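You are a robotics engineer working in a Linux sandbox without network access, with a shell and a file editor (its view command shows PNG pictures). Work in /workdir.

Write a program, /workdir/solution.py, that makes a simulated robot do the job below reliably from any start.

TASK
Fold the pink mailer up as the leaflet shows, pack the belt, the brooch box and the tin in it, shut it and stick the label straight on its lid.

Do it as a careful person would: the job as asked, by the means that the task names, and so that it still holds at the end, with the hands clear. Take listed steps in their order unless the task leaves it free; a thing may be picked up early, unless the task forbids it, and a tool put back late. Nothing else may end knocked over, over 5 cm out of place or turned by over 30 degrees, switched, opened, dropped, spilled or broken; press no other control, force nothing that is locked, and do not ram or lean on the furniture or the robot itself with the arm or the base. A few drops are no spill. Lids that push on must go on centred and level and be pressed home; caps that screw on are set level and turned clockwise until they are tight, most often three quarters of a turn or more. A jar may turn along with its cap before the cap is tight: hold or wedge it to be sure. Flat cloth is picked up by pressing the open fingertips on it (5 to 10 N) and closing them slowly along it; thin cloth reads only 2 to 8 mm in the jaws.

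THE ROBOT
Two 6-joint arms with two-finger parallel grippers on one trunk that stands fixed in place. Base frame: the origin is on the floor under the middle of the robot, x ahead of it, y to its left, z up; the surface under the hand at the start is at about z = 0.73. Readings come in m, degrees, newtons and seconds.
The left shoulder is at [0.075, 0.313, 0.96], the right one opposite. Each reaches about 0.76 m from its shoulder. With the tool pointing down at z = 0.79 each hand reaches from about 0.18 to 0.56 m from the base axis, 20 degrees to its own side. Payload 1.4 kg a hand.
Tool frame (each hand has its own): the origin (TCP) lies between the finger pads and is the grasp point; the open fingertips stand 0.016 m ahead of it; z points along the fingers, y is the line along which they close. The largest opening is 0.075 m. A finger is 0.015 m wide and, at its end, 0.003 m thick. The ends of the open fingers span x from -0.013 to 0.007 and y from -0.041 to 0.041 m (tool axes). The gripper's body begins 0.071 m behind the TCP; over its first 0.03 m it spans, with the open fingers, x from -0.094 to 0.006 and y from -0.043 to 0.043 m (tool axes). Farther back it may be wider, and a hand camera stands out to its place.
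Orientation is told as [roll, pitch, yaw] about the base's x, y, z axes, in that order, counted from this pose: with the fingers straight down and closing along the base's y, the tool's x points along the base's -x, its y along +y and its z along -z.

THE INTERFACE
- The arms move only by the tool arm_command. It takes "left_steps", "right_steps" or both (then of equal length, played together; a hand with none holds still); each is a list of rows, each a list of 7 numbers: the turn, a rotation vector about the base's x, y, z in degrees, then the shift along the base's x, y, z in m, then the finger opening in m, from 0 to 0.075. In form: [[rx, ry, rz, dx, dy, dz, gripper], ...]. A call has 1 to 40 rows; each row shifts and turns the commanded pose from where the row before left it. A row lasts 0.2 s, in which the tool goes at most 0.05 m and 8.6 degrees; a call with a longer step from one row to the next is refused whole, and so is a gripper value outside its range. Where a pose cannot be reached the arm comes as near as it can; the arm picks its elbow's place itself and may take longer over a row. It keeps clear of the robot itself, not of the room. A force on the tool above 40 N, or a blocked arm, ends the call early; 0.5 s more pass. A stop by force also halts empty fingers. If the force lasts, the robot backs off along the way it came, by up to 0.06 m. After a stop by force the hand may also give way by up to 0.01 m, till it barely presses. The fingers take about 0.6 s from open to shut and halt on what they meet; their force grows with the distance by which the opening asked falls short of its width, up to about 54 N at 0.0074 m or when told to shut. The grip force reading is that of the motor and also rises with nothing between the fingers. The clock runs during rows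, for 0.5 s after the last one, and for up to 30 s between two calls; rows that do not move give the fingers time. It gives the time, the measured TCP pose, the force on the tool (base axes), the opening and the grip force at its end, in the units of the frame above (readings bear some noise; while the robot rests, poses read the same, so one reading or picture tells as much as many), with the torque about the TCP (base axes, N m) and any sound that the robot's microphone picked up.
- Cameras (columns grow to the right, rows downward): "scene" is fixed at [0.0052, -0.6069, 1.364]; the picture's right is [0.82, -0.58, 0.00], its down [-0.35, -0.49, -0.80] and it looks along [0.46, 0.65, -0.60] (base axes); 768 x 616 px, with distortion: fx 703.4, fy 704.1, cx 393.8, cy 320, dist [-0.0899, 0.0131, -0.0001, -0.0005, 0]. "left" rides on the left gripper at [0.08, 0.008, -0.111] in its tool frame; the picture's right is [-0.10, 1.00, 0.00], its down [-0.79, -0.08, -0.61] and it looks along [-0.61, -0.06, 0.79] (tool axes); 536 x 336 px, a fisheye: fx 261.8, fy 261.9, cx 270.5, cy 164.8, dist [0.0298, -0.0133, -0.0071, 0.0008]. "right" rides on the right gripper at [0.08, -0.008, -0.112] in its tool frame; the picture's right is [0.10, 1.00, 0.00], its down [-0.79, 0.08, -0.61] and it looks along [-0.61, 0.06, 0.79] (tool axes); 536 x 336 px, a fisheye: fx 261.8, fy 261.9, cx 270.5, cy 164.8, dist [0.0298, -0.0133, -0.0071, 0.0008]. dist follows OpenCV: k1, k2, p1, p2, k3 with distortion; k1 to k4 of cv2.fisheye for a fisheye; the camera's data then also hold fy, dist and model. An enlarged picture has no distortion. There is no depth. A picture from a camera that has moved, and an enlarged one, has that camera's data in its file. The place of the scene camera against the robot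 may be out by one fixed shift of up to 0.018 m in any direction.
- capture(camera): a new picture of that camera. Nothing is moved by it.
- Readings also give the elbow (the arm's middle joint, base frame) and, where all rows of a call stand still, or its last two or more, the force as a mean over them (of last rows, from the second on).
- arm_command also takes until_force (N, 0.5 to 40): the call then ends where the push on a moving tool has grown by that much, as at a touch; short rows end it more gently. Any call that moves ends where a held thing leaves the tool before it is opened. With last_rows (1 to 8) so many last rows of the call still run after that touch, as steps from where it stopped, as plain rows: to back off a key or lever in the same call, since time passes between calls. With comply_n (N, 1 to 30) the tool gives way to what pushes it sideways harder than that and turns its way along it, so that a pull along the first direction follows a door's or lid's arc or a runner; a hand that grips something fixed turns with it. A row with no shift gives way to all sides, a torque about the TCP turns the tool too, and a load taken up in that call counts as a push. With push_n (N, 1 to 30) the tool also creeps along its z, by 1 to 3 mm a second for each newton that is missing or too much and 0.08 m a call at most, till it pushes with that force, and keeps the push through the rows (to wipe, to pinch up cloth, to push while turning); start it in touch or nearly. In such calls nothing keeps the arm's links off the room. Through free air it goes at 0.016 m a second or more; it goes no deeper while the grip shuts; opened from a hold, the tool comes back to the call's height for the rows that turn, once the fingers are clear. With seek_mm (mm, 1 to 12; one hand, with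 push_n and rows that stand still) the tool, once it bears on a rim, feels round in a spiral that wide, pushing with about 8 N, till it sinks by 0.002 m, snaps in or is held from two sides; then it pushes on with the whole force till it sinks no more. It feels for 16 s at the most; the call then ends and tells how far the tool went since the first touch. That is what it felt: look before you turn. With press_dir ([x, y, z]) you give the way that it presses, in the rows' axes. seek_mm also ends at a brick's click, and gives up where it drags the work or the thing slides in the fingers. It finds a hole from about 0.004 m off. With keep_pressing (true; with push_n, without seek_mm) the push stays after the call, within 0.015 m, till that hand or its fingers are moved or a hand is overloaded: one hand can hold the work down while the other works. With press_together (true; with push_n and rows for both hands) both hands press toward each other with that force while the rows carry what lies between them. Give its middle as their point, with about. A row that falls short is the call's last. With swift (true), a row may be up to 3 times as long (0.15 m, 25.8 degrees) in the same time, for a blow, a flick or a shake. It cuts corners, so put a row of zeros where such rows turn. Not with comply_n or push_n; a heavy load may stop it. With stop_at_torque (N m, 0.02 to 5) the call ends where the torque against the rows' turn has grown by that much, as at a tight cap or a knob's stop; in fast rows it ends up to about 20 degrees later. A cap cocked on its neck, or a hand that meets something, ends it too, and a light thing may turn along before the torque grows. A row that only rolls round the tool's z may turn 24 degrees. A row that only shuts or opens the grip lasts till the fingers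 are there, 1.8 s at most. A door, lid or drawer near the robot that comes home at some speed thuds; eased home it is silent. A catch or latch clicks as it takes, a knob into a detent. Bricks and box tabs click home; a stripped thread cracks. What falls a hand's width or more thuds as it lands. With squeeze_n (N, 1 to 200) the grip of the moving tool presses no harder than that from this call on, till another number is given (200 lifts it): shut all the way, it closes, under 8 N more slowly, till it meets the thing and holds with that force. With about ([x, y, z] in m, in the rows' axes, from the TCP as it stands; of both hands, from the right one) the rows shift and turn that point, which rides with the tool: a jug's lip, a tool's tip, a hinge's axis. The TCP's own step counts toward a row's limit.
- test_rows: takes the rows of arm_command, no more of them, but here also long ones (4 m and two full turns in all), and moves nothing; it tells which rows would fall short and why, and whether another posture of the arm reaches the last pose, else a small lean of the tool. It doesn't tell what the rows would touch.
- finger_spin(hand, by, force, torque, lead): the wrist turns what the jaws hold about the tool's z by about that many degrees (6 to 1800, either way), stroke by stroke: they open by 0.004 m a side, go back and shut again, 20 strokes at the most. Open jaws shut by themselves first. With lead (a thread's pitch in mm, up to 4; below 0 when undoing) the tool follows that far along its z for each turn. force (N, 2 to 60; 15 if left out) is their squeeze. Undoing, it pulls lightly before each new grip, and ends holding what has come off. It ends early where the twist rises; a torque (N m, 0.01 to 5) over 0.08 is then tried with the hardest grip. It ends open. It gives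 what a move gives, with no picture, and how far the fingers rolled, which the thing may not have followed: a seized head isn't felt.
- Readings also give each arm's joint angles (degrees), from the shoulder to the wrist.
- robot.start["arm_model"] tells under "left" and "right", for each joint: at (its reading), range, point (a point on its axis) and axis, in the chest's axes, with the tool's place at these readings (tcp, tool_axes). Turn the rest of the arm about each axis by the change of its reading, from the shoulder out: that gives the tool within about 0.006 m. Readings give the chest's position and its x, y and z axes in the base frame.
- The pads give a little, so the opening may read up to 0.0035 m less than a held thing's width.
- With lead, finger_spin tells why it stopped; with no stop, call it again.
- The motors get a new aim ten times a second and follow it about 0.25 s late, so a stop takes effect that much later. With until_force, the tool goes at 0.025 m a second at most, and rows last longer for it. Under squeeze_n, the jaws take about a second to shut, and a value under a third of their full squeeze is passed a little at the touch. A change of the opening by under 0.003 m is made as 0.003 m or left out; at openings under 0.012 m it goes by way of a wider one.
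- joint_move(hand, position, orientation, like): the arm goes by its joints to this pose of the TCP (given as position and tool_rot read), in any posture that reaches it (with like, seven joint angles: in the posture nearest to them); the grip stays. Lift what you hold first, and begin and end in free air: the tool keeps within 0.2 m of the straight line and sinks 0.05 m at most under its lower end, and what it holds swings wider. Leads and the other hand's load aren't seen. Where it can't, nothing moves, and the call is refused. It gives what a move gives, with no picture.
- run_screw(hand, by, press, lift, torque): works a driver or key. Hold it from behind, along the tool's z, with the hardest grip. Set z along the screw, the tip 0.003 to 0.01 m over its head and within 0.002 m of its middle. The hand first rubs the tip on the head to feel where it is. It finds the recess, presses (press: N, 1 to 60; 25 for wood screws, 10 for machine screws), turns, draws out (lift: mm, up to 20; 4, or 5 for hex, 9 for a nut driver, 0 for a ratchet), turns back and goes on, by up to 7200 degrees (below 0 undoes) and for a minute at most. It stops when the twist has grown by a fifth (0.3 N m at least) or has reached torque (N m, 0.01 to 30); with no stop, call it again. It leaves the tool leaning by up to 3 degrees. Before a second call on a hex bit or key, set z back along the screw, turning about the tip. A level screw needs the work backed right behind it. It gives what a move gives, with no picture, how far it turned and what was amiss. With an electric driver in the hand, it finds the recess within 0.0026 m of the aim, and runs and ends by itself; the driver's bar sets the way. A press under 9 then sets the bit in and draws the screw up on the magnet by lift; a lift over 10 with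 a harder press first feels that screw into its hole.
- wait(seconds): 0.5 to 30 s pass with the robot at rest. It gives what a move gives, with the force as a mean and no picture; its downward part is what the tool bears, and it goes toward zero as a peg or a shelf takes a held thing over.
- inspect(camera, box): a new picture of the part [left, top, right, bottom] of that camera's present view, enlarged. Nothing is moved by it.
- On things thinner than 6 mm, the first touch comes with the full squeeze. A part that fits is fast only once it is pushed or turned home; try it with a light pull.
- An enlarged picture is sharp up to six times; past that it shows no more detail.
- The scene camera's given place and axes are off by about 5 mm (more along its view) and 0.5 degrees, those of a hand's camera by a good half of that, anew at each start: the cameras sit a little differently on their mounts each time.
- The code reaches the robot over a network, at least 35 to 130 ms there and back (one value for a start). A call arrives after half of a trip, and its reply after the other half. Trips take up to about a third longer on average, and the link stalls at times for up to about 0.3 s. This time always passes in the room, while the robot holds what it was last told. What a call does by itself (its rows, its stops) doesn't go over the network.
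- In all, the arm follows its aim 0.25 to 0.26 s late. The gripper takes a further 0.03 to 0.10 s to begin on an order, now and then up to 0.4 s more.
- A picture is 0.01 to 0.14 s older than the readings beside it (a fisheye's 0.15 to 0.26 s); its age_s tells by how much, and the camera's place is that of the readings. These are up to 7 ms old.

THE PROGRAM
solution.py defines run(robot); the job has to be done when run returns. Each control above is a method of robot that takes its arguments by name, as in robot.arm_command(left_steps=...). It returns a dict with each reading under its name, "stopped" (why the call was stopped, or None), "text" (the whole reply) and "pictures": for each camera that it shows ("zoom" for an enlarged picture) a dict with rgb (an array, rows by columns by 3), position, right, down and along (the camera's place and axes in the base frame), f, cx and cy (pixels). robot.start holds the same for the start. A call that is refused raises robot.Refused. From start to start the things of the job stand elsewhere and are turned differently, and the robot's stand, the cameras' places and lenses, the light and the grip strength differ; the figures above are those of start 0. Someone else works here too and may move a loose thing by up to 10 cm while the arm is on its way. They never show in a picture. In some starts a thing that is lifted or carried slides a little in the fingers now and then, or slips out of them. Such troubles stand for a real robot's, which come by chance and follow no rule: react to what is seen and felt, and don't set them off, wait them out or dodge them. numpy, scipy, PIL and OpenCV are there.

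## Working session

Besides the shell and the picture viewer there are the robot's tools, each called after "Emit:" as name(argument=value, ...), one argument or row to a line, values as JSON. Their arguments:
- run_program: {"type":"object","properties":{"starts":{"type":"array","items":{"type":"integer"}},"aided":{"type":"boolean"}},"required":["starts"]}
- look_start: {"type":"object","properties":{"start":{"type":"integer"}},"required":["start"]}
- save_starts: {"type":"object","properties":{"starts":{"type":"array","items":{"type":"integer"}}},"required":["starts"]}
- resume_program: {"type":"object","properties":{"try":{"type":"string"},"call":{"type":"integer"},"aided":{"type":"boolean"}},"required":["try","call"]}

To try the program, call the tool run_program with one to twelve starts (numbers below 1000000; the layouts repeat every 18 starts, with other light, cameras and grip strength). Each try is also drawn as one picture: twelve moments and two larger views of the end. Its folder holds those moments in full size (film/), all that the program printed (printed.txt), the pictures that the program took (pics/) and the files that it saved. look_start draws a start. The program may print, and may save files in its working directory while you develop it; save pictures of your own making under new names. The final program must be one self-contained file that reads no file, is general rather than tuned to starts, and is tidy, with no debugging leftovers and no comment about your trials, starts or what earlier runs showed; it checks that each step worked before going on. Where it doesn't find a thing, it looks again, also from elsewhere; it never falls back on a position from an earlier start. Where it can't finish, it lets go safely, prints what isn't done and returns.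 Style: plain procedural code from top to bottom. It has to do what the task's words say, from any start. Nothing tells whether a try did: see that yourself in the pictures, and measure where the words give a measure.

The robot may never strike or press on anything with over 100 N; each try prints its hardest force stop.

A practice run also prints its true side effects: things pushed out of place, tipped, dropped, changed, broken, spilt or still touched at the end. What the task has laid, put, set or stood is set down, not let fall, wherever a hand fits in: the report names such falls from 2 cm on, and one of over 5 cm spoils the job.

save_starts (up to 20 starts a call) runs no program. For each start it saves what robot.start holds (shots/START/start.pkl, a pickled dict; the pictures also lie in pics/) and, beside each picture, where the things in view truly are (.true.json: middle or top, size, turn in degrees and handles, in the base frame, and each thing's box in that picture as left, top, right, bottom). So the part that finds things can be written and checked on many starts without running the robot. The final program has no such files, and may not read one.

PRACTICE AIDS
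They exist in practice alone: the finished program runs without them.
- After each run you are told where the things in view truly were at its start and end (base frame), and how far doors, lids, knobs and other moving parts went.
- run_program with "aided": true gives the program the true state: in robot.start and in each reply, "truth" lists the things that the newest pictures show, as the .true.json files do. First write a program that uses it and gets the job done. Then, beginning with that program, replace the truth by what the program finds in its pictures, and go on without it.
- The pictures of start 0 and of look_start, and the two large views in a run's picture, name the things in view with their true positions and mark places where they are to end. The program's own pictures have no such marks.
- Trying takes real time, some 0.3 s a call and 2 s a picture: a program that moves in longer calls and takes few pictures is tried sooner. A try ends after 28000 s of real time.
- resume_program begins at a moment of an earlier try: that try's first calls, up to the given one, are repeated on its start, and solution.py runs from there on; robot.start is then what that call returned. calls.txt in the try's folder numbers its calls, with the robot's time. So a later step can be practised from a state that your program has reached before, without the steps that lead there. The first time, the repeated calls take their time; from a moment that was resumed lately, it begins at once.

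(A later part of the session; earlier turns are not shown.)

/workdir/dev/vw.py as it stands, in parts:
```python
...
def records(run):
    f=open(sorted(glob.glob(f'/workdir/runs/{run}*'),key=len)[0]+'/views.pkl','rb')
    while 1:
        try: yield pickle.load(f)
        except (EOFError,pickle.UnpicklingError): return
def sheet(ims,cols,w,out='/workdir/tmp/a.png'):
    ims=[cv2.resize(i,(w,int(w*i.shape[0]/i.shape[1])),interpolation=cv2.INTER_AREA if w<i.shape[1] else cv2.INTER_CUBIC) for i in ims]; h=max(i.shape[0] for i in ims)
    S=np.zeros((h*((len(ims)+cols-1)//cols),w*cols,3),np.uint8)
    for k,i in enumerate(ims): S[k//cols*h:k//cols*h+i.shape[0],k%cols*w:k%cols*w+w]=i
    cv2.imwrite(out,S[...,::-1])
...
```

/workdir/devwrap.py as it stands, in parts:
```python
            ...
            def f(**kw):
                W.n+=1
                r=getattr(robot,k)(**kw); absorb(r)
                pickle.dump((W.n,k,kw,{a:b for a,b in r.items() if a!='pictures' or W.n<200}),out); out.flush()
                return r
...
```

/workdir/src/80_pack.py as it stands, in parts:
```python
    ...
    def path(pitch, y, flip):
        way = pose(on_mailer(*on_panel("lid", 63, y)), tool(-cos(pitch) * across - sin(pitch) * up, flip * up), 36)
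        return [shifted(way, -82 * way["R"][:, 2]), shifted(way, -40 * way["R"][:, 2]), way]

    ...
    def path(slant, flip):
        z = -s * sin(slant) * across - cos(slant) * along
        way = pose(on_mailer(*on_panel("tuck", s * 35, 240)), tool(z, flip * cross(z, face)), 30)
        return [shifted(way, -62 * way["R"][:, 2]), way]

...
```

```bash
cd /workdir; cat src/40_vision.py; cat dev/vw.py | head -40
```

```text
# ---------------------------------------------------------------- pictures

def camera_pose(view):
    """Where a hand's camera truly was, by the present calibration."""
    hand, q = view["camera"], view["q"]
    p, R = forward(hand, q + joint_error(hand, q, view["load"]))[:2]
    mount = ARM[hand]["mount"]
    return p + R @ (view["mounted"][0] + mount[:3]), R @ turn(mount[3:]) @ view["mounted"][1]


def take(camera):
    view = dict(STATE["robot"].capture(camera=camera)["pictures"][camera], camera=camera)
    view["eye"], view["axes"] = given_pose(view)
    if camera in HANDS:
        p, R = read_pose(camera)
        view.update(q=read_joints(camera), load=ARM[camera]["load"], gap=read_gap(camera),
                    mounted=(R.T @ (view["eye"] - p), R.T @ view["axes"]))
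        view["eye"], view["axes"] = camera_pose(view)
    view["arms"] = {hand: pose(*true_pose(hand), read_gap(hand)) for hand in HANDS}
    add_features(view)
    return view


def arm_mask(view):
    """Where the arms, the gripper that carries the camera too, or the picture's border may hide something."""
    mask = np.ones(view["rgb"].shape[:2], np.uint8)
    mask[3:-3, 3:-3] = 0
    if view.get("model") == "fisheye":
        rows, columns = np.indices(mask.shape)
        mask[np.hypot(columns - view["cx"], rows - view["cy"]) > 1.03 * view["f"]] = 1
    spokes = np.array([np.eye(3), -np.eye(3)]).reshape(6, 3)
    spokes = unit(np.vstack([spokes, spokes + np.roll(spokes, 1, 0), spokes + np.roll(spokes, 2, 0)]))
    for hand, way in view["arms"].items():
        own = hand == view["camera"]
        pixels = project(view, arm_balls(hand, way)[:, None] + (RADII + (2 if own else 7))[:, None, None] * spokes)
        parts = [np.flatnonzero((GRIPPER[:, 4] == finger) & (GRIPPER[:, 2] > -110)) for finger in (1, -1, 0)]
        for part in parts + ([] if own else [[i - 1, i] for i in range(parts[2][-1] + 1, len(RADII))]):
            corners = pixels[part].reshape(-1, 2)
            corners = corners[np.abs(corners - (view["cx"], view["cy"])).max(1) < 2 * view["f"]]
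            if len(corners):
                cv2.fillConvexPoly(mask, cv2.convexHull(corners.astype(np.int32)), 1)
    return mask.astype(np.float32)


def pinkness(tones):
    return (tones[..., 0] + tones[..., 2]) / 2 - tones[..., 1]


def add_features(view):
    """'pink' is high on the card; 'hidden' marks the border and what is as dark as a gripper; 'tones' are logarithms."""
    rgb = view["rgb"].astype(np.float32)
    pink = cv2.GaussianBlur((rgb[..., 0] + rgb[..., 2]) / 2 - 0.8 * rgb[..., 1], (0, 0), 0.8)
    light = cv2.GaussianBlur(rgb.mean(2), (0, 0), 1.5)
    hue = cv2.GaussianBlur((rgb[..., 0] + rgb[..., 2]) / 2 - rgb[..., 1], (0, 0), 2)
    dark = (light < 0.5 * np.median(light[hue >= np.percentile(hue, 96)])).astype(np.uint8)
    hidden = cv2.dilate(cv2.morphologyEx(dark, cv2.MORPH_OPEN, np.ones((7, 7))), np.ones((9, 9)))
    hidden[:2] = hidden[-2:] = hidden[:, :2] = hidden[:, -2:] = 1
    view.update({"pink": pink, "hidden": hidden.astype(np.float32), "behind arms": arm_mask(view)})
    tones = view["tones"] = np.dstack([np.log(cv2.GaussianBlur(rgb, (0, 0), 0.8) + 8), view["behind arms"]])
    greys = (np.abs(pinkness(tones) + 0.025) < 0.055) & (view["behind arms"] == 0)
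    tones[..., 1] += np.median(np.append(pinkness(tones)[greys], 0))
    card = (pinkness(tones) > 0.045) | (rgb[..., 0] > 250) | (view["behind arms"] > 0)
    view["off card"] = cv2.distanceTransform(1 - cv2.morphologyEx(card.astype(np.uint8), cv2.MORPH_OPEN, np.ones((3, 3))), cv2.DIST_L2, 3)


def project(view, points, eye=None, camera_axes=None):
    """Pixels of points; far outside the picture for those that the lens cannot see."""
    q = (points - (view["eye"] if eye is None else eye)) @ (view["axes"] if camera_axes is None else camera_axes)
    radius = np.hypot(q[..., 0], q[..., 1]) + 1e-9
    angle = np.arctan2(radius, q[..., 2])
    k = view.get("dist", np.zeros(5))
    if view.get("model") == "fisheye":
        seen, t = angle < 1.25, angle
        scale = t * (1 + k[0] * t ** 2 + k[1] * t ** 4 + k[2] * t ** 6 + k[3] * t ** 8) / radius
    else:
        seen, t = angle < 0.9, np.tan(angle)
        scale = t * (1 + k[0] * t ** 2 + k[1] * t ** 4 + k[4] * t ** 6) / radius
    scale = np.where(seen, scale, 5 / radius)
    return np.stack([view["f"] * scale * q[..., 0] + view["cx"],
                     view.get("fy", view["f"]) * scale * q[..., 1] + view["cy"]], -1)


def sample(image, pixels):
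    flat = pixels.reshape(len(pixels), -1, 2).astype(np.float32)
    values = cv2.remap(image, flat[..., 0], flat[..., 1], cv2.INTER_LINEAR, borderMode=cv2.BORDER_REPLICATE)
    return values.reshape(pixels.shape[:-1] + image.shape[2:])


def plane_grid(xs, ys, z):
    x, y = np.meshgrid(xs, ys, indexing="ij")
    return np.stack([x, y, np.full_like(x, z, dtype=float)], -1)


# ---------------------------------------------------------------- finding the flat blank

def search_blank(view):
    """(score, place, yaw) of the flat blank, to a few centimetres."""
    cell = 5.0
    grid = plane_grid(np.arange(0, 900, cell), np.arange(-650, 550, cell), MAILER["place"][2])
    pixels = project(view, grid)
    rgb = sample(view["rgb"], pixels).astype(np.float32)
    seen = (sample(view["hidden"], pixels) < 0.5).astype(np.float32)
    pink = ((rgb[..., 0] + rgb[..., 2]) / 2 - rgb[..., 1]) / (rgb.mean(2) + 20)
    pink = np.clip(pink - np.percentile(pink[seen > 0], 35), 0, 0.07) * seen
    best = (0.0, MAILER["place"], MAILER["yaw"])
    for yaw in np.arange(-150.0, -29, 4):
        inside = np.zeros((131, 131), np.float32)
        for panel in PANELS.values():
            corners = panel["outline"] @ turn(yaw * UP)[:2, :2].T / cell + 65
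            cv2.fillPoly(inside, [np.round(corners[:, ::-1]).astype(np.int32)], 1)
        around = cv2.dilate(inside, np.ones((13, 13))) - inside
        sums = [cv2.filter2D(image, -1, mask, borderType=cv2.BORDER_CONSTANT)
                for mask in (inside, around) for image in (pink, seen)]
        score = (sums[0] / (sums[1] + 50) - sums[2] / (sums[3] + 50)) * np.sqrt(np.abs(sums[1] * sums[3]))
        at = np.unravel_index(score.argmax(), score.shape)
        if score[at] > best[0]:
            best = (float(score[at]), grid[at], yaw)
    return best


def cut_edges(mailer, eye):
    """Points on the cut edges that the eye sees, steps along and out from them, and which have no card behind."""
    frames = panel_frames(mailer)
    points, along, out, slots = [], [], [], []
    for name, (R, t) in frames.items():
        cuts = PANELS[name]["cuts"]
        face = np.sign((eye - t) @ R[:, 2]) * CARD / 2 * R[:, 2]
        points.append(cuts[:, :2] @ R[:, :2].T + t + face)
        along.append(cuts[:, 2:] @ R[:, :2].T)
        out.append((cuts[:, :1:-1] * (1, -1)) @ R[:, :2].T)
        slots += [name == "base"] * len(cuts)
    points, along, out = np.vstack(points), np.vstack(along), np.vstack(out)
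    seen = first_hit(frames, eye, points - 0.3 * out) > 0.99
    free = np.isinf(first_hit(frames, eye, points + 4 * out)) | slots
    return points[seen], along[seen], out[seen], free[seen]


def edge_pixels(view, points, along, out, eye=None, camera_axes=None):
    """Pixels of edge points and the edges' outward normals in the picture."""
    pixels, ahead, beside = (project(view, points + step, eye, camera_axes) for step in (0, along, out))
    normals = unit((ahead - pixels)[..., ::-1] * (1, -1) + 1e-9)
    return pixels, normals * np.where(dot(beside - pixels, normals) < 0, -1, 1)


def nearest_drop(view, pixels, normals, reach):
    """Along each normal, how far off the picture's pink falls most steeply, and by how much."""
    steps = np.arange(-reach - 1, reach + 1.1, 0.5)
    line = pixels[:, None] + steps[:, None] * normals[:, None]
    profile = np.mean([sample(view["pink"], line + k * normals[:, None, ::-1] * (1, -1)) for k in (-1, 0, 1)], 0)
    steps = steps[2:-2]
    drop = (profile[:, :-4] - profile[:, 4:]) * (1 - sample(view["hidden"], line[:, 2:-2]))
    best = np.clip((drop * np.exp(-0.5 * (steps / reach) ** 2)).argmax(1), 1, len(steps) - 2)
    before, peak, after = (drop[np.arange(len(best)), best + k] for k in (-1, 0, 1))
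    shift = 0.25 * np.clip((before - after) / np.minimum(before - 2 * peak + after, -1e-6), -2, 2)
    return steps[best] + shift, peak * (sample(view["hidden"], pixels) < 0.1)


def locate_camera(view, doubt):
    """Fit the camera's pose to the flat blank's edges. Gives (eye, axes, covariance), or None."""
    eye, camera_axes = view["eye"], view["axes"]
    points, along, out, free = cut_edges(MAILER, eye)
    soft = cv2.GaussianBlur(view["pink"], (0, 0), 3)

    def contrast(swing):
        pixels, normals = edge_pixels(view, points[free], along[free], out[free], eye, camera_axes @ turn(swing))
        a, b = pixels - 4 * normals, pixels + 4 * normals
        return ((sample(soft, a) - sample(soft, b)) * (1 - sample(view["hidden"], a)) * (1 - sample(view["hidden"], b))).sum()

    swings = np.arange(-doubt, doubt + 0.1, 1.5)
    camera_axes = camera_axes @ turn(max(((a, b, c) for a in swings for b in swings for c in swings[::2]), key=contrast))
    prior = np.diag(4 / vec(12, 12, 12, 3, 3, 3) ** 2)
    for reach in (12, 8, 5, 3, 3):
        pixels, normals = edge_pixels(view, points, along, out, eye, camera_axes)
        shift, drop = nearest_drop(view, pixels, normals, reach)
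        if (drop > 0).sum() < 80:
            return None
        use = (drop > max(1.5, 0.25 * np.percentile(drop[drop > 0], 85))) & (free | (reach <= 3))
        found = (pixels + shift[:, None] * normals)[use]

        def misses(x):
            return ((project(view, points[use], eye + x[:3], turn(x[3:]) @ camera_axes) - found) * normals[use]).sum(1)

        for _ in range(4):
            miss = misses(np.zeros(6))
            slope = np.array([(misses(0.01 * e) - miss) / 0.01 for e in np.eye(6)]).T
            weighted = slope / (1 + (miss / max(0.5, reach / 5)) ** 2)[:, None]
            information = weighted.T @ slope + prior
            x = -np.linalg.solve(information, weighted.T @ miss + prior @ np.r_[eye - view["eye"], 0, 0, 0])
            eye, camera_axes = eye + x[:3], turn(x[3:]) @ camera_axes
    if (np.abs(miss) < 1).sum() < max(90, 0.72 * len(miss)):
        return None
    return eye, camera_axes, 2 * np.linalg.inv(information)


def fingertip_corner(view, side):
    """The corner of a fingertip that the hand's own camera sees against what lies ahead, in tool axes."""
    return vec(4.3, side * (view["gap"] / 2 + 2.0), 0)


def find_fingertip(view, side):
    """Pixel of an open fingertip, if it stands out against a light ground."""
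    u, v = np.round(project(view, fingertip_corner(view, side), *view["mounted"])).astype(int)
    patch = view["rgb"][v - 20:v + 20, u - 24:u + 24].astype(np.float32).mean(2)
    patch = cv2.resize(patch, None, fx=4, fy=4, interpolation=cv2.INTER_CUBIC)
    finger, ground = np.percentile(patch[-24:], 8), np.median(patch[:60])
    if ground < 1.8 * finger or np.percentile(patch[:24], 2) < 0.7 * ground:
        return None
    dark = cv2.morphologyEx((patch < (finger + ground) / 2).astype(np.uint8), cv2.MORPH_OPEN, np.ones((9, 9)))
    parts = cv2.connectedComponents(dark)[1]
    rows, columns = np.nonzero(parts == np.bincount(parts[-1], dark[-1]).argmax())
    top = columns[rows < rows.min() + 12]
    off = vec((top.mean() - 1.5) / 4 - 24, (rows.min() - 2) / 4 - 20)
    return vec(u, v) + off if np.ptp(top) <= 40 and np.linalg.norm(off) < 14 else None


def adjust_arms(views, touches=()):
    """Find the joints' offsets and sag, the cameras' mounts and the blank's place that explain all views and touches."""
    place, yaw = vec(*MAILER["place"][:2], TABLE), MAILER["yaw"]
    tips = {}
    for view in views:
        for side, pixel in view["tips"].items():
            tips.setdefault((view["camera"], side), (view, []))[1].append(pixel)

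    def misses(x):
        for hand, values in zip(HANDS, USUAL_ERRORS + ERROR_SPREAD * x[4:].reshape(2, 3, 6)):
            ARM[hand].update(zip(("offset", "sag", "mount"), values))
        MAILER.update(place=place + x[:3] * (40, 40, 0.7), yaw=yaw + 8 * x[3])
        frame, out = turn(MAILER["yaw"] * UP), [x]
        for view in views:
            eye, camera_axes = camera_pose(view)
            seen_eye, seen_axes, whiten = view["seen"]
            miss = whiten @ np.r_[eye - on_mailer(*seen_eye), rotvec(camera_axes @ (frame @ seen_axes).T)]
            out.append(miss / (1 + miss @ miss / 25) ** 0.25)
        for (hand, side), (view, pixels) in tips.items():
            mount, (eye, camera_axes) = ARM[hand]["mount"], view["mounted"]
            pixel = project(view, fingertip_corner(view, side), eye + mount[:3], turn(mount[3:]) @ camera_axes)
            out.append((pixel - np.median(pixels, 0)) / 0.6)
        for hand, q, load in touches:
            p, R = forward(hand, q + joint_error(hand, q, load))[:2]
            miss = (p[2] - overhang(R) - MAILER["place"][2] - CARD) / 0.5
            out.append([miss / (1 + miss ** 2 / 9) ** 0.4])
        return np.concatenate(out)

    misses(least_squares(misses, np.zeros(4 + 2 * USUAL_ERRORS.size), xtol=1e-4, ftol=1e-4).x)
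    for hand in HANDS:
        q = ARM[hand]["q"]
        ARM[hand]["aim"] = pose(*forward(hand, q + joint_error(hand, q))[:2], ARM[hand]["aim"]["gap"])


def study(view, doubt):
    """Add to a hand's view where its camera stood on the blank and where its fingertips showed."""
    located = locate_camera(view, doubt)
    if located is None:
        return False
    eye, camera_axes, covariance = located
    play = jacobian(view["camera"], view["q"], eye) * vec(0.08, 0.08, 0.1, 0.15, 0.15, 0.15)
    whiten = np.linalg.cholesky(np.linalg.inv(covariance + play @ play.T + np.diag([0.1] * 3 + [0.002] * 3))).T
    view["seen"] = (in_mailer(eye), turn(-MAILER["yaw"] * UP) @ camera_axes, whiten)
    tips = {side: find_fingertip(view, side) for side in (1, -1) if view["gap"] > 70}
    view["tips"] = {side: pixel for side, pixel in tips.items() if pixel is not None}
    return True
import pickle,glob,sys,cv2,numpy as np
def records(run):
    f=open(sorted(glob.glob(f'/workdir/runs/{run}*'),key=len)[0]+'/views.pkl','rb')
    while 1:
        try: yield pickle.load(f)
        except (EOFError,pickle.UnpicklingError): return
def sheet(ims,cols,w,out='/workdir/tmp/a.png'):
    ims=[cv2.resize(i,(w,int(w*i.shape[0]/i.shape[1])),interpolation=cv2.INTER_AREA if w<i.shape[1] else cv2.INTER_CUBIC) for i in ims]; h=max(i.shape[0] for i in ims)
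    S=np.zeros((h*((len(ims)+cols-1)//cols),w*cols,3),np.uint8)
    for k,i in enumerate(ims): S[k//cols*h:k//cols*h+i.shape[0],k%cols*w:k%cols*w+w]=i
    cv2.imwrite(out,S[...,::-1])
if __name__=='__main__':
    ims=[]
    for run in sys.argv[1].split(','):
        R=[r for r in records(run) if r['kind']==sys.argv[2] or str(r['n']) in sys.argv[2].split(',')]
        for r in R: ims+=[v['rgb'] for v in r['views']]
    sheet(ims,int(sys.argv[3]),int(sys.argv[4]))
```

```bash
cd /workdir; ls dev; python3 - <<'E'
import sys; sys.path.insert(0,'dev')
from vw import *
R=list(records('092_start69'))
print([(r['n'],r['kind'],len(r['views'])) for r in R])
ims=[v['rgb'] for r in R if r['n'] in (617,) for v in r['views']]
import glob
from PIL import Image
fs=sorted(glob.glob('runs/092_start71/pics/*_left.png'))
print(fs)
ims+=[np.array(Image.open(f).convert('RGB')) for f in fs[1:7]]
sheet(ims,3,480)
E
```

```text
brief.py
cal.py
cal2.py
devlib.py
dry.py
dryall.sh
e_roll.py
ed.py
explain.py
fr.py
grip.py
guardfit.py
guardfit2.py
lag.py
lay.py
layouts.py
ld.py
lib.py
lock.py
looks.py
moved.py
rect.py
rep.py
rows.py
s_back.py
s_blade.py
s_fit.py
s_lag.py
s_moved.py
s_pry.py
side.py
st.py
stiff.py
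t_ba.py
t_fit.py
t_search.py
tab.py
tab2.py
tips.py
trace.py
trk.py
vlib.py
vw.py
zz.py
[(146, 'thing', 1), (149, 'thing', 1), (157, 'thing', 1), (160, 'thing', 1), (184, 'snap', 1), (211, 'look', 6), (236, 'snap', 1), (303, 'look', 6), (420, 'look', 6), (462, 'look', 3), (575, 'look', 6), (617, 'look', 3), (728, 'look', 6), (764, 'look', 3), (831, 'look', 6), (875, 'look', 3), (940, 'look', 6), (974, 'look', 3), (1039, 'look', 6), (1077, 'look', 3), (1148, 'look', 6)]
['runs/092_start71/pics/000_left.png', 'runs/092_start71/pics/016_left.png', 'runs/092_start71/pics/064_left.png', 'runs/092_start71/pics/067_left.png', 'runs/092_start71/pics/070_left.png', 'runs/092_start71/pics/074_left.png', 'runs/092_start71/pics/078_left.png', 'runs/092_start71/pics/081_left.png', 'runs/092_start71/pics/085_left.png', 'runs/092_start71/pics/088_left.png', 'runs/092_start71/pics/091_left.png', 'runs/092_start71/pics/095_left.png']
```

View /workdir/tmp/a.png

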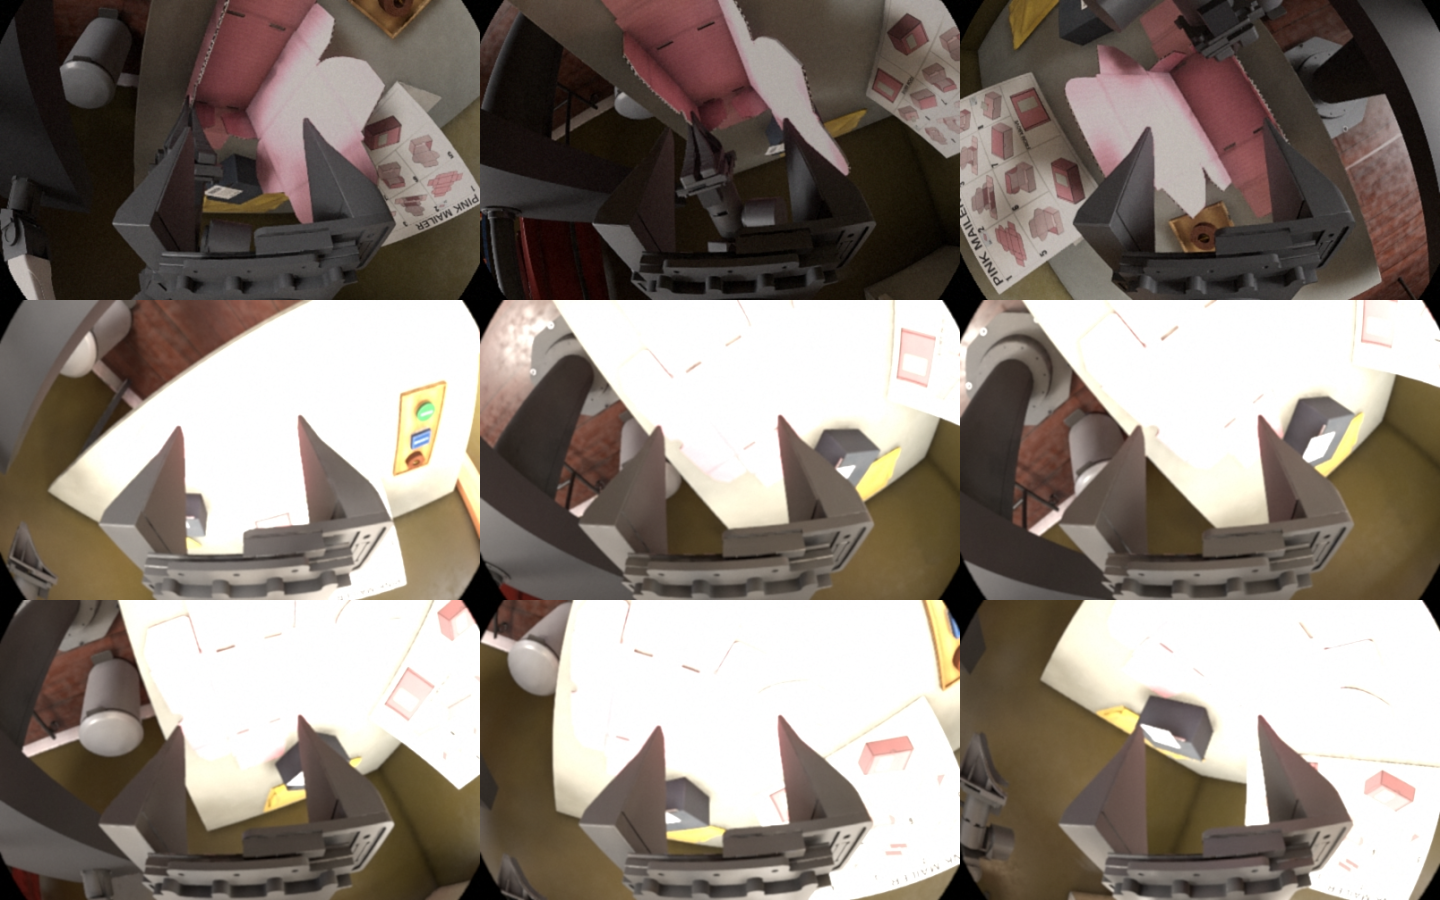

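Emit:
save_starts(
  starts=[71,76,77,78,79,80,81,82,83,84,85,86,87,88,89,90,91,92,93,94],
)

```text
shots/71: start.pkl, pics/000_scene.true.json, pics/000_right.true.json, pics/000_left.true.json
shots/76: start.pkl, pics/000_scene.true.json, pics/000_right.true.json, pics/000_left.true.json
shots/77: start.pkl, pics/000_scene.true.json, pics/000_right.true.json, pics/000_left.true.json
shots/78: start.pkl, pics/000_scene.true.json, pics/000_right.true.json, pics/000_left.true.json
shots/79: start.pkl, pics/000_scene.true.json, pics/000_right.true.json, pics/000_left.true.json
shots/80: start.pkl, pics/000_scene.true.json, pics/000_right.true.json, pics/000_left.true.json
shots/81: start.pkl, pics/000_scene.true.json, pics/000_right.true.json, pics/000_left.true.json
shots/82: start.pkl, pics/000_scene.true.json, pics/000_right.true.json, pics/000_left.true.json
shots/83: start.pkl, pics/000_scene.true.json, pics/000_right.true.json, pics/000_left.true.json
shots/84: start.pkl, pics/000_scene.true.json, pics/000_right.true.json, pics/000_left.true.json
shots/85: start.pkl, pics/000_scene.true.json, pics/000_right.true.json, pics/000_left.true.json
shots/86: start.pkl, pics/000_scene.true.json, pics/000_right.true.json, pics/000_left.true.json
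shots/87: start.pkl, pics/000_scene.true.json, pics/000_right.true.json, pics/000_left.true.json
shots/88: start.pkl, pics/000_scene.true.json, pics/000_right.true.json, pics/000_left.true.json
shots/89: start.pkl, pics/000_scene.true.json, pics/000_right.true.json, pics/000_left.true.json
shots/90: start.pkl, pics/000_scene.true.json, pics/000_right.true.json, pics/000_left.true.json
shots/91: start.pkl, pics/000_scene.true.json, pics/000_right.true.json, pics/000_left.true.json
shots/92: start.pkl, pics/000_scene.true.json, pics/000_right.true.json, pics/000_left.true.json
shots/93: start.pkl, pics/000_scene.true.json, pics/000_right.true.json, pics/000_left.true.json
shots/94: start.pkl, pics/000_scene.true.json, pics/000_right.true.json, pics/000_left.true.json
```

```bash
cd /workdir; python3 - <<'E'
import glob,numpy as np
from PIL import Image
for run in ('092_start69','092_start71','092_start68'):
  for cam in ('left','right'):
    fs=sorted(glob.glob(f'runs/{run}/pics/*_{cam}.png'))[:14]
    print(run,cam,[ (int(np.percentile(np.array(Image.open(f).convert('RGB')).min(2),99.5)), int(np.array(Image.open(f).convert('RGB')).mean())) for f in fs])
E
ls shots | wc -l; ls shots | tr '\n' ' '
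```

```text
092_start69 left [(179, 84), (175, 59), (157, 49), (182, 64), (180, 84), (168, 77), (183, 75), (157, 63), (167, 60), (163, 60), (164, 76), (176, 69), (174, 57), (181, 83)]
092_start69 right [(254, 134), (255, 143), (255, 107), (255, 117), (255, 111), (248, 143), (255, 143), (226, 137), (255, 145), (255, 125), (255, 111), (255, 108), (255, 122), (255, 113)]
092_start71 left [(255, 171), (255, 167), (255, 154), (255, 144), (255, 143), (255, 185), (255, 161), (255, 165), (255, 168), (255, 171), (255, 178), (255, 184)]
092_start71 right [(244, 124), (249, 146), (241, 153), (236, 111), (229, 110), (231, 117), (244, 150), (250, 167), (231, 139), (242, 141), (255, 177), (255, 134), (255, 163)]
092_start68 left [(239, 129), (246, 112), (191, 94), (193, 86), (235, 129), (226, 107), (224, 105), (216, 98), (244, 121), (200, 112), (194, 114), (210, 92), (183, 71), (183, 91)]
092_start68 right [(252, 144), (248, 135), (245, 128), (241, 120), (255, 142), (251, 153), (255, 155), (255, 159), (236, 148), (243, 134), (252, 152), (249, 141), (251, 133), (250, 99)]
38
0 1 10 11 12 13 14 15 16 17 2 3 4 5 6 7 71 76 77 78 79 8 80 81 82 83 84 85 86 87 88 89 9 90 91 92 93 94 
```

```bash
cd /workdir; python3 - <<'E'
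import glob,numpy as np,re,sys
sys.path.insert(0,'dev'); from vw import sheet
from PIL import Image
D={}
for d in sorted(glob.glob('runs/*_start*'))+glob.glob('shots/*'):
    s=int(re.findall(r'\d+',d)[-1])
    if glob.glob(d+'/pics/000_left.png'): D[s]=d
rows=[]
for s,d in sorted(D.items()):
    r=[]
    for cam in ('left','right','scene'):
        im=np.array(Image.open(f'{d}/pics/000_{cam}.png').convert('RGB'))
        c=im[60:140,200:340] if cam!='scene' else im[200:400,250:550]
        r.append((np.median(c[...,1]),(c.min(2)>250).mean(),im))
    rows.append((s,r))
print(len(rows))
L=sorted([(r[k][0],r[k][1],s,k) for s,r in rows for k in (0,1)],reverse=True)
print([(int(a),round(float(b),2),s,k) for a,b,s,k in L[:24]])
print([(int(a),s,k) for a,b,s,k in L[-10:]])
R=dict(rows)
sheet([R[s][k][2] for a,b,s,k in L[:9]]+[R[71][1][2],R[71][2][2][100:581]],4,380)
E
```

```text
95
[(255, 0.88, 50, 1), (255, 0.88, 87, 1), (255, 0.79, 34, 0), (255, 0.67, 89, 1), (254, 0.61, 15, 1), (254, 0.59, 32, 0), (254, 0.31, 48, 1), (253, 0.6, 45, 1), (252, 0.23, 0, 1), (250, 0.05, 48, 0), (247, 0.27, 13, 1), (246, 0.38, 51, 1), (242, 0.08, 32, 1), (242, 0.0, 43, 1), (242, 0.0, 88, 1), (240, 0.17, 3, 1), (240, 0.04, 11, 1), (237, 0.08, 75, 1), (237, 0.0, 31, 1), (236, 0.01, 55, 1), (233, 0.0, 4, 0), (232, 0.0, 22, 1), (229, 0.0, 4, 1), (228, 0.0, 93, 1)]
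[(54, 54, 0), (54, 42, 0), (53, 87, 0), (53, 15, 0), (52, 61, 0), (52, 23, 0), (51, 0, 0), (47, 29, 0), (45, 51, 0), (40, 90, 0)]
```

View /workdir/tmp/a.png

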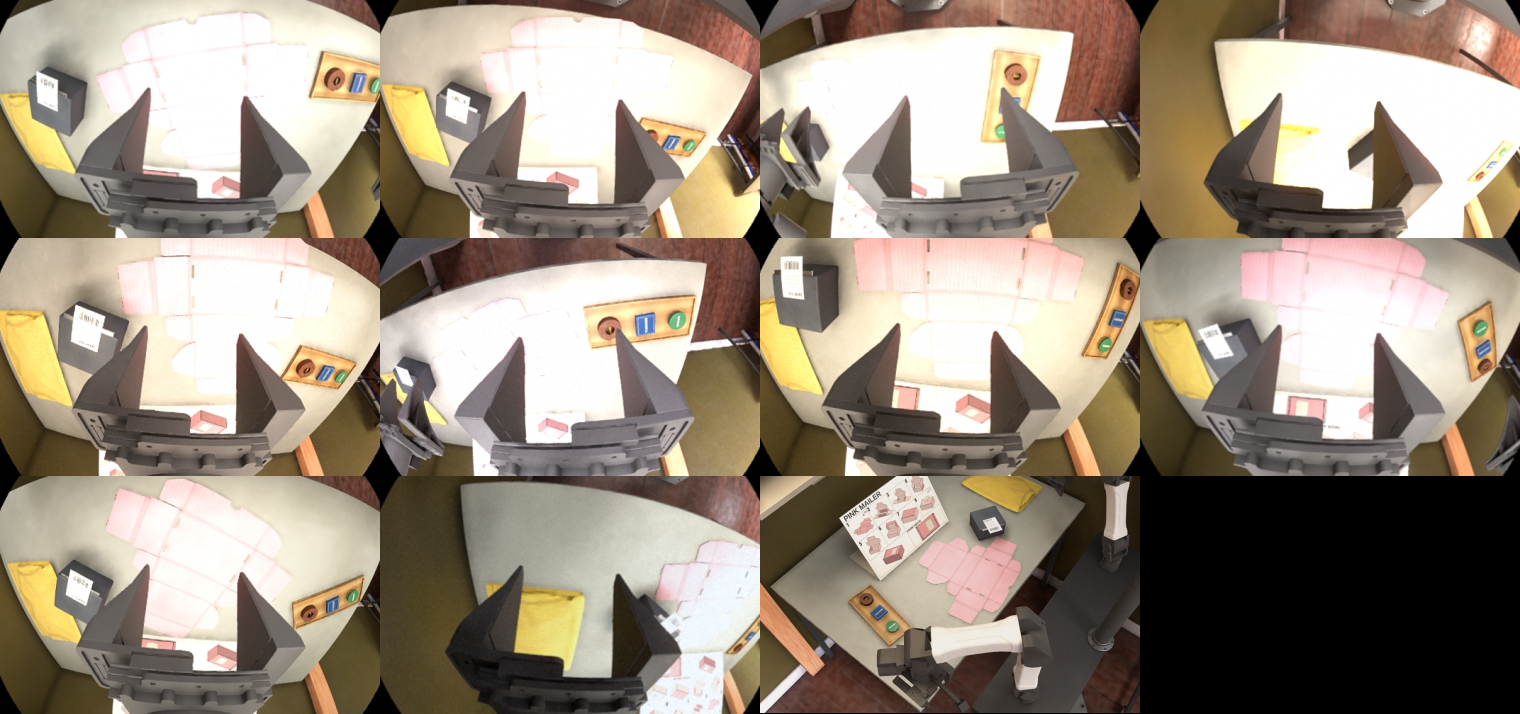

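```bash
cd /workdir; for d in runs/0[6-9]*_start*; do l=$(grep -h "calibration views" $d/log.txt 2>/dev/null | awk '{printf "%s%s ", substr($4,1,1), $5}'); [ -n "$l" ] && echo -n "$(basename $d | sed 's/_start/:/') $l| "; done; echo; python3 - <<'E'
import glob,numpy as np,re,sys
sys.path.insert(0,'dev'); from vw import sheet
from PIL import Image
ims=[]
for s,cam in ((34,'left'),(32,'left'),(50,'right')):
    d=sorted(glob.glob(f'runs/*_start{s}'))[-1]; fs=sorted(glob.glob(d+f'/pics/*_{cam}.png'),key=lambda f:int(f.split('/')[-1].split('_')[0])); print(d,len(fs))
    ims+=[np.array(Image.open(fs[min(i,len(fs)-1)]).convert('RGB')) for i in (3,7,len(fs)//2,len(fs)*3//4)]
sheet(ims,4,380)
E
```

```text
068:1 r10 l10 | 068:16 r10 l10 | 068:9 r10 l10 | 070:0 r10 l10 | 070:1 r10 l10 | 070:12 r10 l10 | 070:14 r10 l10 | 070:16 r10 l10 | 070:3 r10 l10 | 070:4 r10 l10 | 070:5 r10 l10 | 070:7 r9 l10 | 070:8 r10 l10 | 073:0 r10 l10 | 073:10 r10 l10 | 073:11 r10 l10 | 073:13 r10 l10 | 073:15 r10 l10 | 073:17 r10 l10 | 073:2 r10 l10 | 073:4 r10 l10 | 073:6 r10 l10 | 073:9 r10 l10 | 074:18 r10 l10 | 074:19 r10 l10 | 074:20 r10 l10 | 074:21 r10 l10 | 074:22 r10 l10 | 074:23 r10 l10 | 074:24 r10 l10 | 074:25 r10 l10 | 074:26 l10 r10 | 074:27 r10 l10 | 077:28 r10 l10 | 077:29 r10 l10 | 077:30 r10 l10 | 077:31 r10 l10 | 077:32 r10 l10 | 077:33 r10 l10 | 077:34 r10 l10 | 077:35 r10 l10 | 077:36 r10 l10 | 077:37 r10 l10 | 077:38 r10 l10 | 077:39 r10 l10 | 083:40 r10 l10 | 083:41 r10 l10 | 083:42 r10 l10 | 083:43 r10 l10 | 083:44 r10 l10 | 083:45 r10 l10 | 083:46 r10 l10 | 083:47 r10 l10 | 083:48 r10 l10 | 083:50 l10 r10 | 083:56 r10 l10 | 083:57 r10 l10 | 089:49 r10 l10 | 089:51 r10 l10 | 089:52 r10 l10 | 089:53 r10 l10 | 089:54 r10 l10 | 089:55 r10 l10 | 089:58 r10 l10 | 089:59 r10 l10 |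 089:60 r10 l10 | 089:61 r10 l10 | 089:62 r10 l10 | 089:63 r10 l10 | 092:64 r10 l10 | 092:65 r10 l10 | 092:66 r10 l10 | 092:67 r10 l10 | 092:68 r10 l10 | 092:69 r10 l10 | 092:70 r10 l10 | 092:71 r10 l1 | 092:72 r10 l10 | 092:73 r10 l10 | 092:74 r10 l10 | 092:75 r10 l10 | 
runs/077_start34 52
runs/077_start32 92
runs/083_start50 78
```

View /workdir/tmp/a.png

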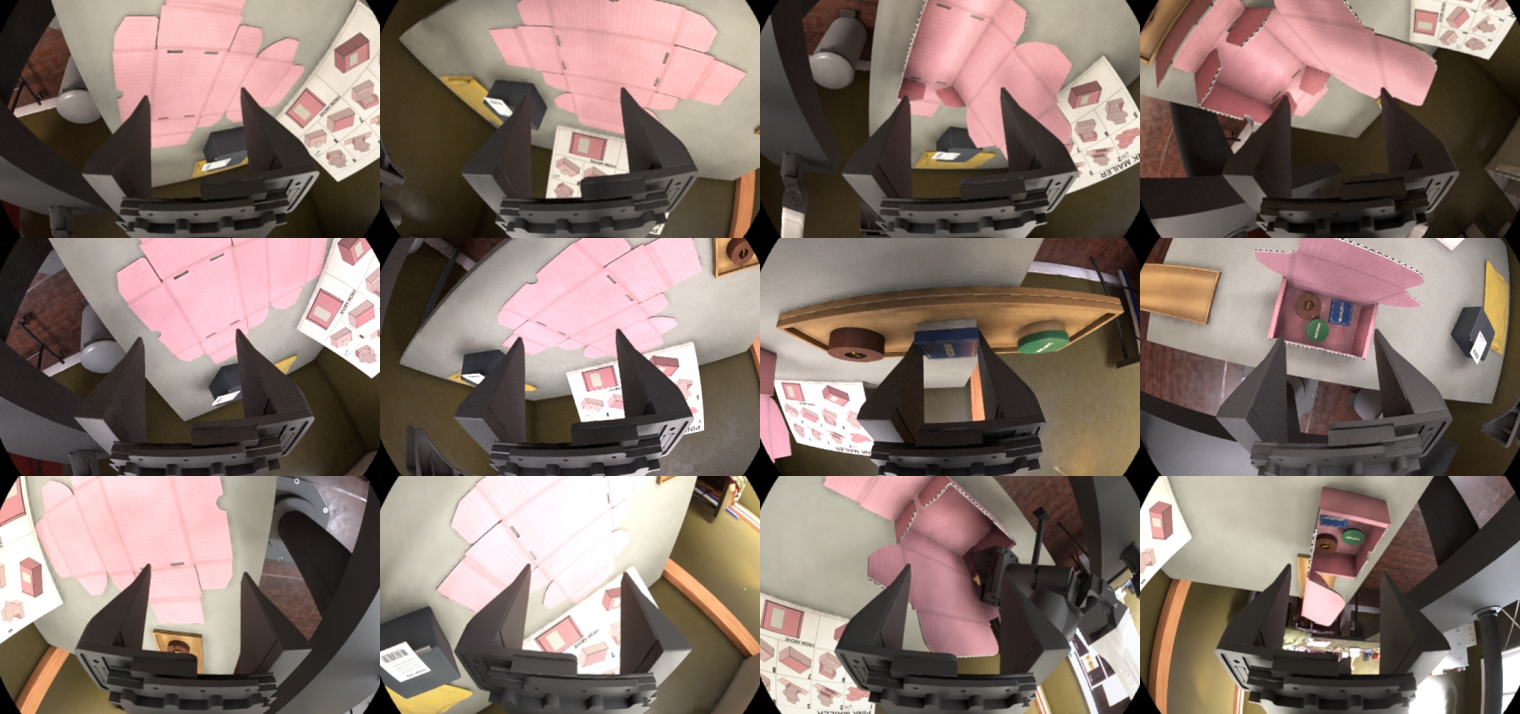

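```bash
cd /workdir; cat runs/092_start71/pics/064_left.json | head -c 700; echo; python3 - <<'E'
import glob,numpy as np,re,sys
sys.path.insert(0,'dev'); from vw import sheet
from PIL import Image
ims=[]
for s,cam in ((34,'left'),(32,'left'),(50,'right'),(71,'left'),(71,'right')):
    d=sorted(glob.glob(f'runs/*_start{s}'))[-1]; fs=sorted(glob.glob(d+f'/pics/*_{cam}.png'),key=lambda f:int(f.split('/')[-1].split('_')[0]))
    I=[np.array(Image.open(f).convert('RGB')) for f in fs[:16]]
    print(s,cam,[(int(i.mean()),int(np.median(i[290:320,200:340])),round(float((i.min(2)>250).mean()),2)) for i in I])
    ims+=[I[i] for i in (0,1,2,5,9)]
sheet(ims,5,300)
E
```

```text
{"position": [0.3894, 0.1394, 0.9985], "right": [0.9052, -0.2951, 0.306], "down": [-0.4248, -0.656, 0.6238], "along": [0.0165, -0.6947, -0.7191], "f": 261.8, "cx": 270.5, "cy": 164.8, "fy": 261.9, "dist": [0.0298, -0.0133, -0.0071, 0.0008], "model": "fisheye", "age_s": 0.188}
34 left [(157, 123, 0.23), (161, 89, 0.26), (104, 61, 0.0), (115, 59, 0.0), (133, 68, 0.0), (121, 65, 0.0), (119, 70, 0.0), (118, 58, 0.0), (125, 66, 0.0), (137, 61, 0.0), (126, 52, 0.0), (135, 64, 0.02), (126, 61, 0.0), (108, 72, 0.0), (116, 67, 0.0), (99, 46, 0.0)]
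32 left [(154, 123, 0.19), (137, 68, 0.02), (103, 53, 0.0), (114, 47, 0.03), (143, 61, 0.05), (114, 43, 0.01), (123, 59, 0.03), (128, 50, 0.03), (124, 52, 0.01), (136, 73, 0.0), (138, 67, 0.01), (95, 70, 0.0), (111, 70, 0.0), (111, 71, 0.06), (122, 53, 0.01), (118, 44, 0.05)]
50 right [(171, 97, 0.21), (163, 92, 0.21), (134, 47, 0.02), (133, 64, 0.03), (121, 35, 0.03), (171, 88, 0.13), (173, 78, 0.14), (159, 75, 0.11), (173, 85, 0.08), (162, 77, 0.28), (178, 94, 0.19), (162, 89, 0.11), (141, 63, 0.04), (143, 67, 0.02), (149, 74, 0.2), (154, 91, 0.2)]
71 left [(171, 119, 0.22), (167, 127, 0.36), (154, 98, 0.31), (144, 100, 0.28), (143, 87, 0.3), (185, 108, 0.48), (161, 97, 0.38), (165, 103, 0.35), (168, 115, 0.37), (171, 94, 0.36), (178, 116, 0.38), (184, 89, 0.44)]
71 right [(124, 40, 0.0), (146, 73, 0.0), (153, 76, 0.0), (111, 40, 0.0), (110, 38, 0.0), (117, 34, 0.0), (150, 70, 0.0), (167, 71, 0.0), (139, 57, 0.0), (141, 60, 0.0), (177, 95, 0.17), (134, 60, 0.03), (163, 89, 0.12)]
```

View /workdir/tmp/a.png

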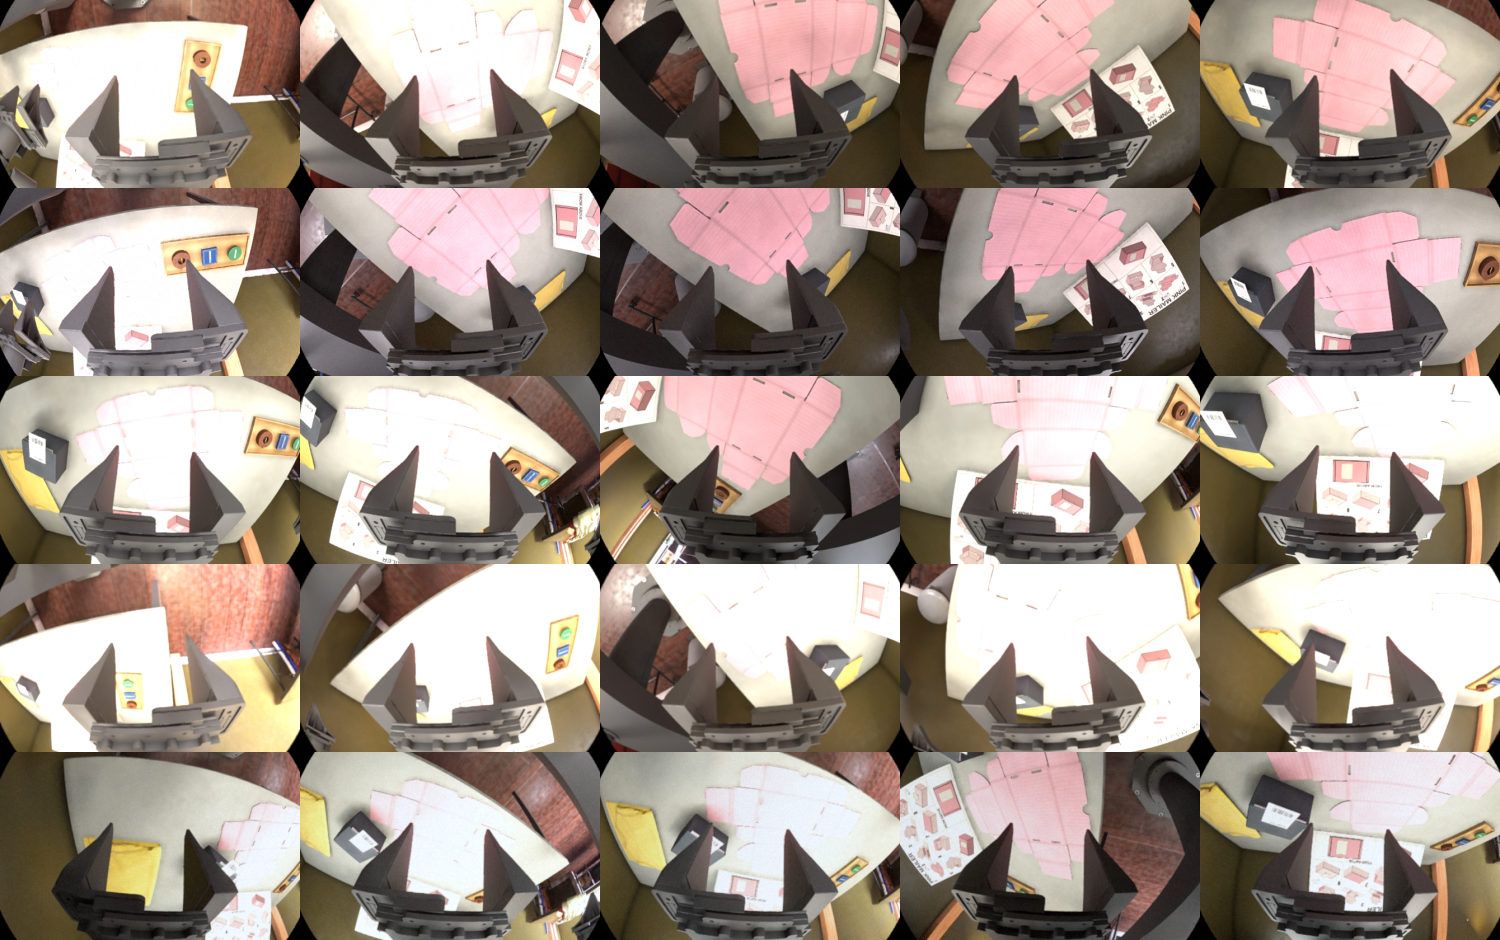

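```bash
cd /workdir; cat build.sh; cat dev/e_roll.py | head -20; cat devwrap.py 2>/dev/null || cat dev/devwrap.py
```

```text
#!/bin/bash
# build.sh [run call ...]   (STOP=n: stop before step n; EXP="files" are appended)
cd /workdir; R=""
while [ -n "$1" ]; do R="$R('$(ls -d /workdir/runs/$1*|head -1)',$2),"; shift 2; done
(cat src/*.py dev/devlib.py $EXP; echo; echo "RESUME=[$R]; STOP=${STOP-99}"; cat devwrap.py) > solution.py
def st(tag,hand='left'):
    r=STATE['reply']; F=vec(*r[hand+'_wrist_force'])@turn(MAILER['yaw']*UP)
    s=f"{tag} gap {read_gap(hand):.1f} g{r[hand+'_grasp_force']:.0f} F{F.round()} {STATE['heard']}"
    zoom(on_mailer(0,0,50),130); show(hand,s)
def exp():
    hand='left'
    pinch("right", back_ear_path(fold("back wall"), 34))
    lean_back_wall(85.0)
    look(*ears("left"))
    roll_side("left"); lean_back_wall(90.0)
    for weight in (0, 3, 6, 9):
        move({hand: astride(hand, 16, weight, 79, 28)}, speed=4)
        if in_mailer(true_pose(hand)[0])[2] < 18.5:
            break
    move({hand: astride(hand, 17, weight, shut=0)}, speed=3, rest=4, squeeze_n=200); st('X squeezed')
    for sq,force in ((4,weight),(4,12),(4,20),(2,20),(2,26)):
        move({hand: astride(hand, 11, force, shut=0)}, speed=3, push=3, rest=3, squeeze_n=sq); st(f'X {sq} {force}')
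STEPS[5]=exp

def run(robot):
    import traceback
    out=open('replies.pkl','wb')
    class W:
        Refused=getattr(robot,'Refused',Exception); n=0
        start=dict(robot.start)
        def __getattr__(s,k):
            def f(**kw):
                W.n+=1
                r=getattr(robot,k)(**kw); absorb(r)
                pickle.dump((W.n,k,kw,{a:b for a,b in r.items() if a!='pictures' or W.n<200}),out); out.flush()
                return r
            return f
    globals()['WRAP']=W; w=W(); first=0
    if RESUME:
        C=[(pickle.load(open(f'{d}/state_{n}.pkl','rb')),n) for d,n in RESUME]
        S,W.n=min(C,key=lambda c:abs(c[0]['g']['STATE']['reply']['time']-robot.start['time'])+100*sum(np.abs(vec(*c[0]['g']['STATE']['reply'][h+'_position'])-robot.start[h+'_position']).sum() for h in HANDS)); W.start=S['start']
        for k,v in S['g'].items(): globals()[k].clear(); globals()[k].update(v)
        STATE['robot']=w; first=S['i']
    else: start_arms(w); absorb(W.start)
    pickle.dump((W.n,'start',{},W.start),out)
    def save(i):
        g={k:dict(globals()[k]) for k in('ARM','MAILER','ROOM','STATE','T0','TRUTH','THINGS')}; g['STATE'].pop('robot')
        pickle.dump(dict(i=i,g=g,start=W.start),open(f'state_{W.n}.pkl','wb'))
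    globals()['SAVE']=lambda:(save(W.i),note('saved'))
    plain=look
    def saving_look(*names):
        plain(*names)
        if not any(ARM[h]['way_out'] for h in HANDS): save(W.i); note('saved')
    globals()['look']=saving_look
    for i,step in enumerate(STEPS+[None]):
        if i<first: continue
        W.i=i; save(i)
        note('=====',i,getattr(step,'__name__',''),f"t={STATE['reply']['time']:.0f} real={time.time()-T_START:.0f}")
        if step is None or i>=STOP: break
        try: step()
        except Exception as e:
            note('EXC',''.join(traceback.format_exc().splitlines(True)[-8:])); print('FAILED',step.__name__,repr(e)); return
```

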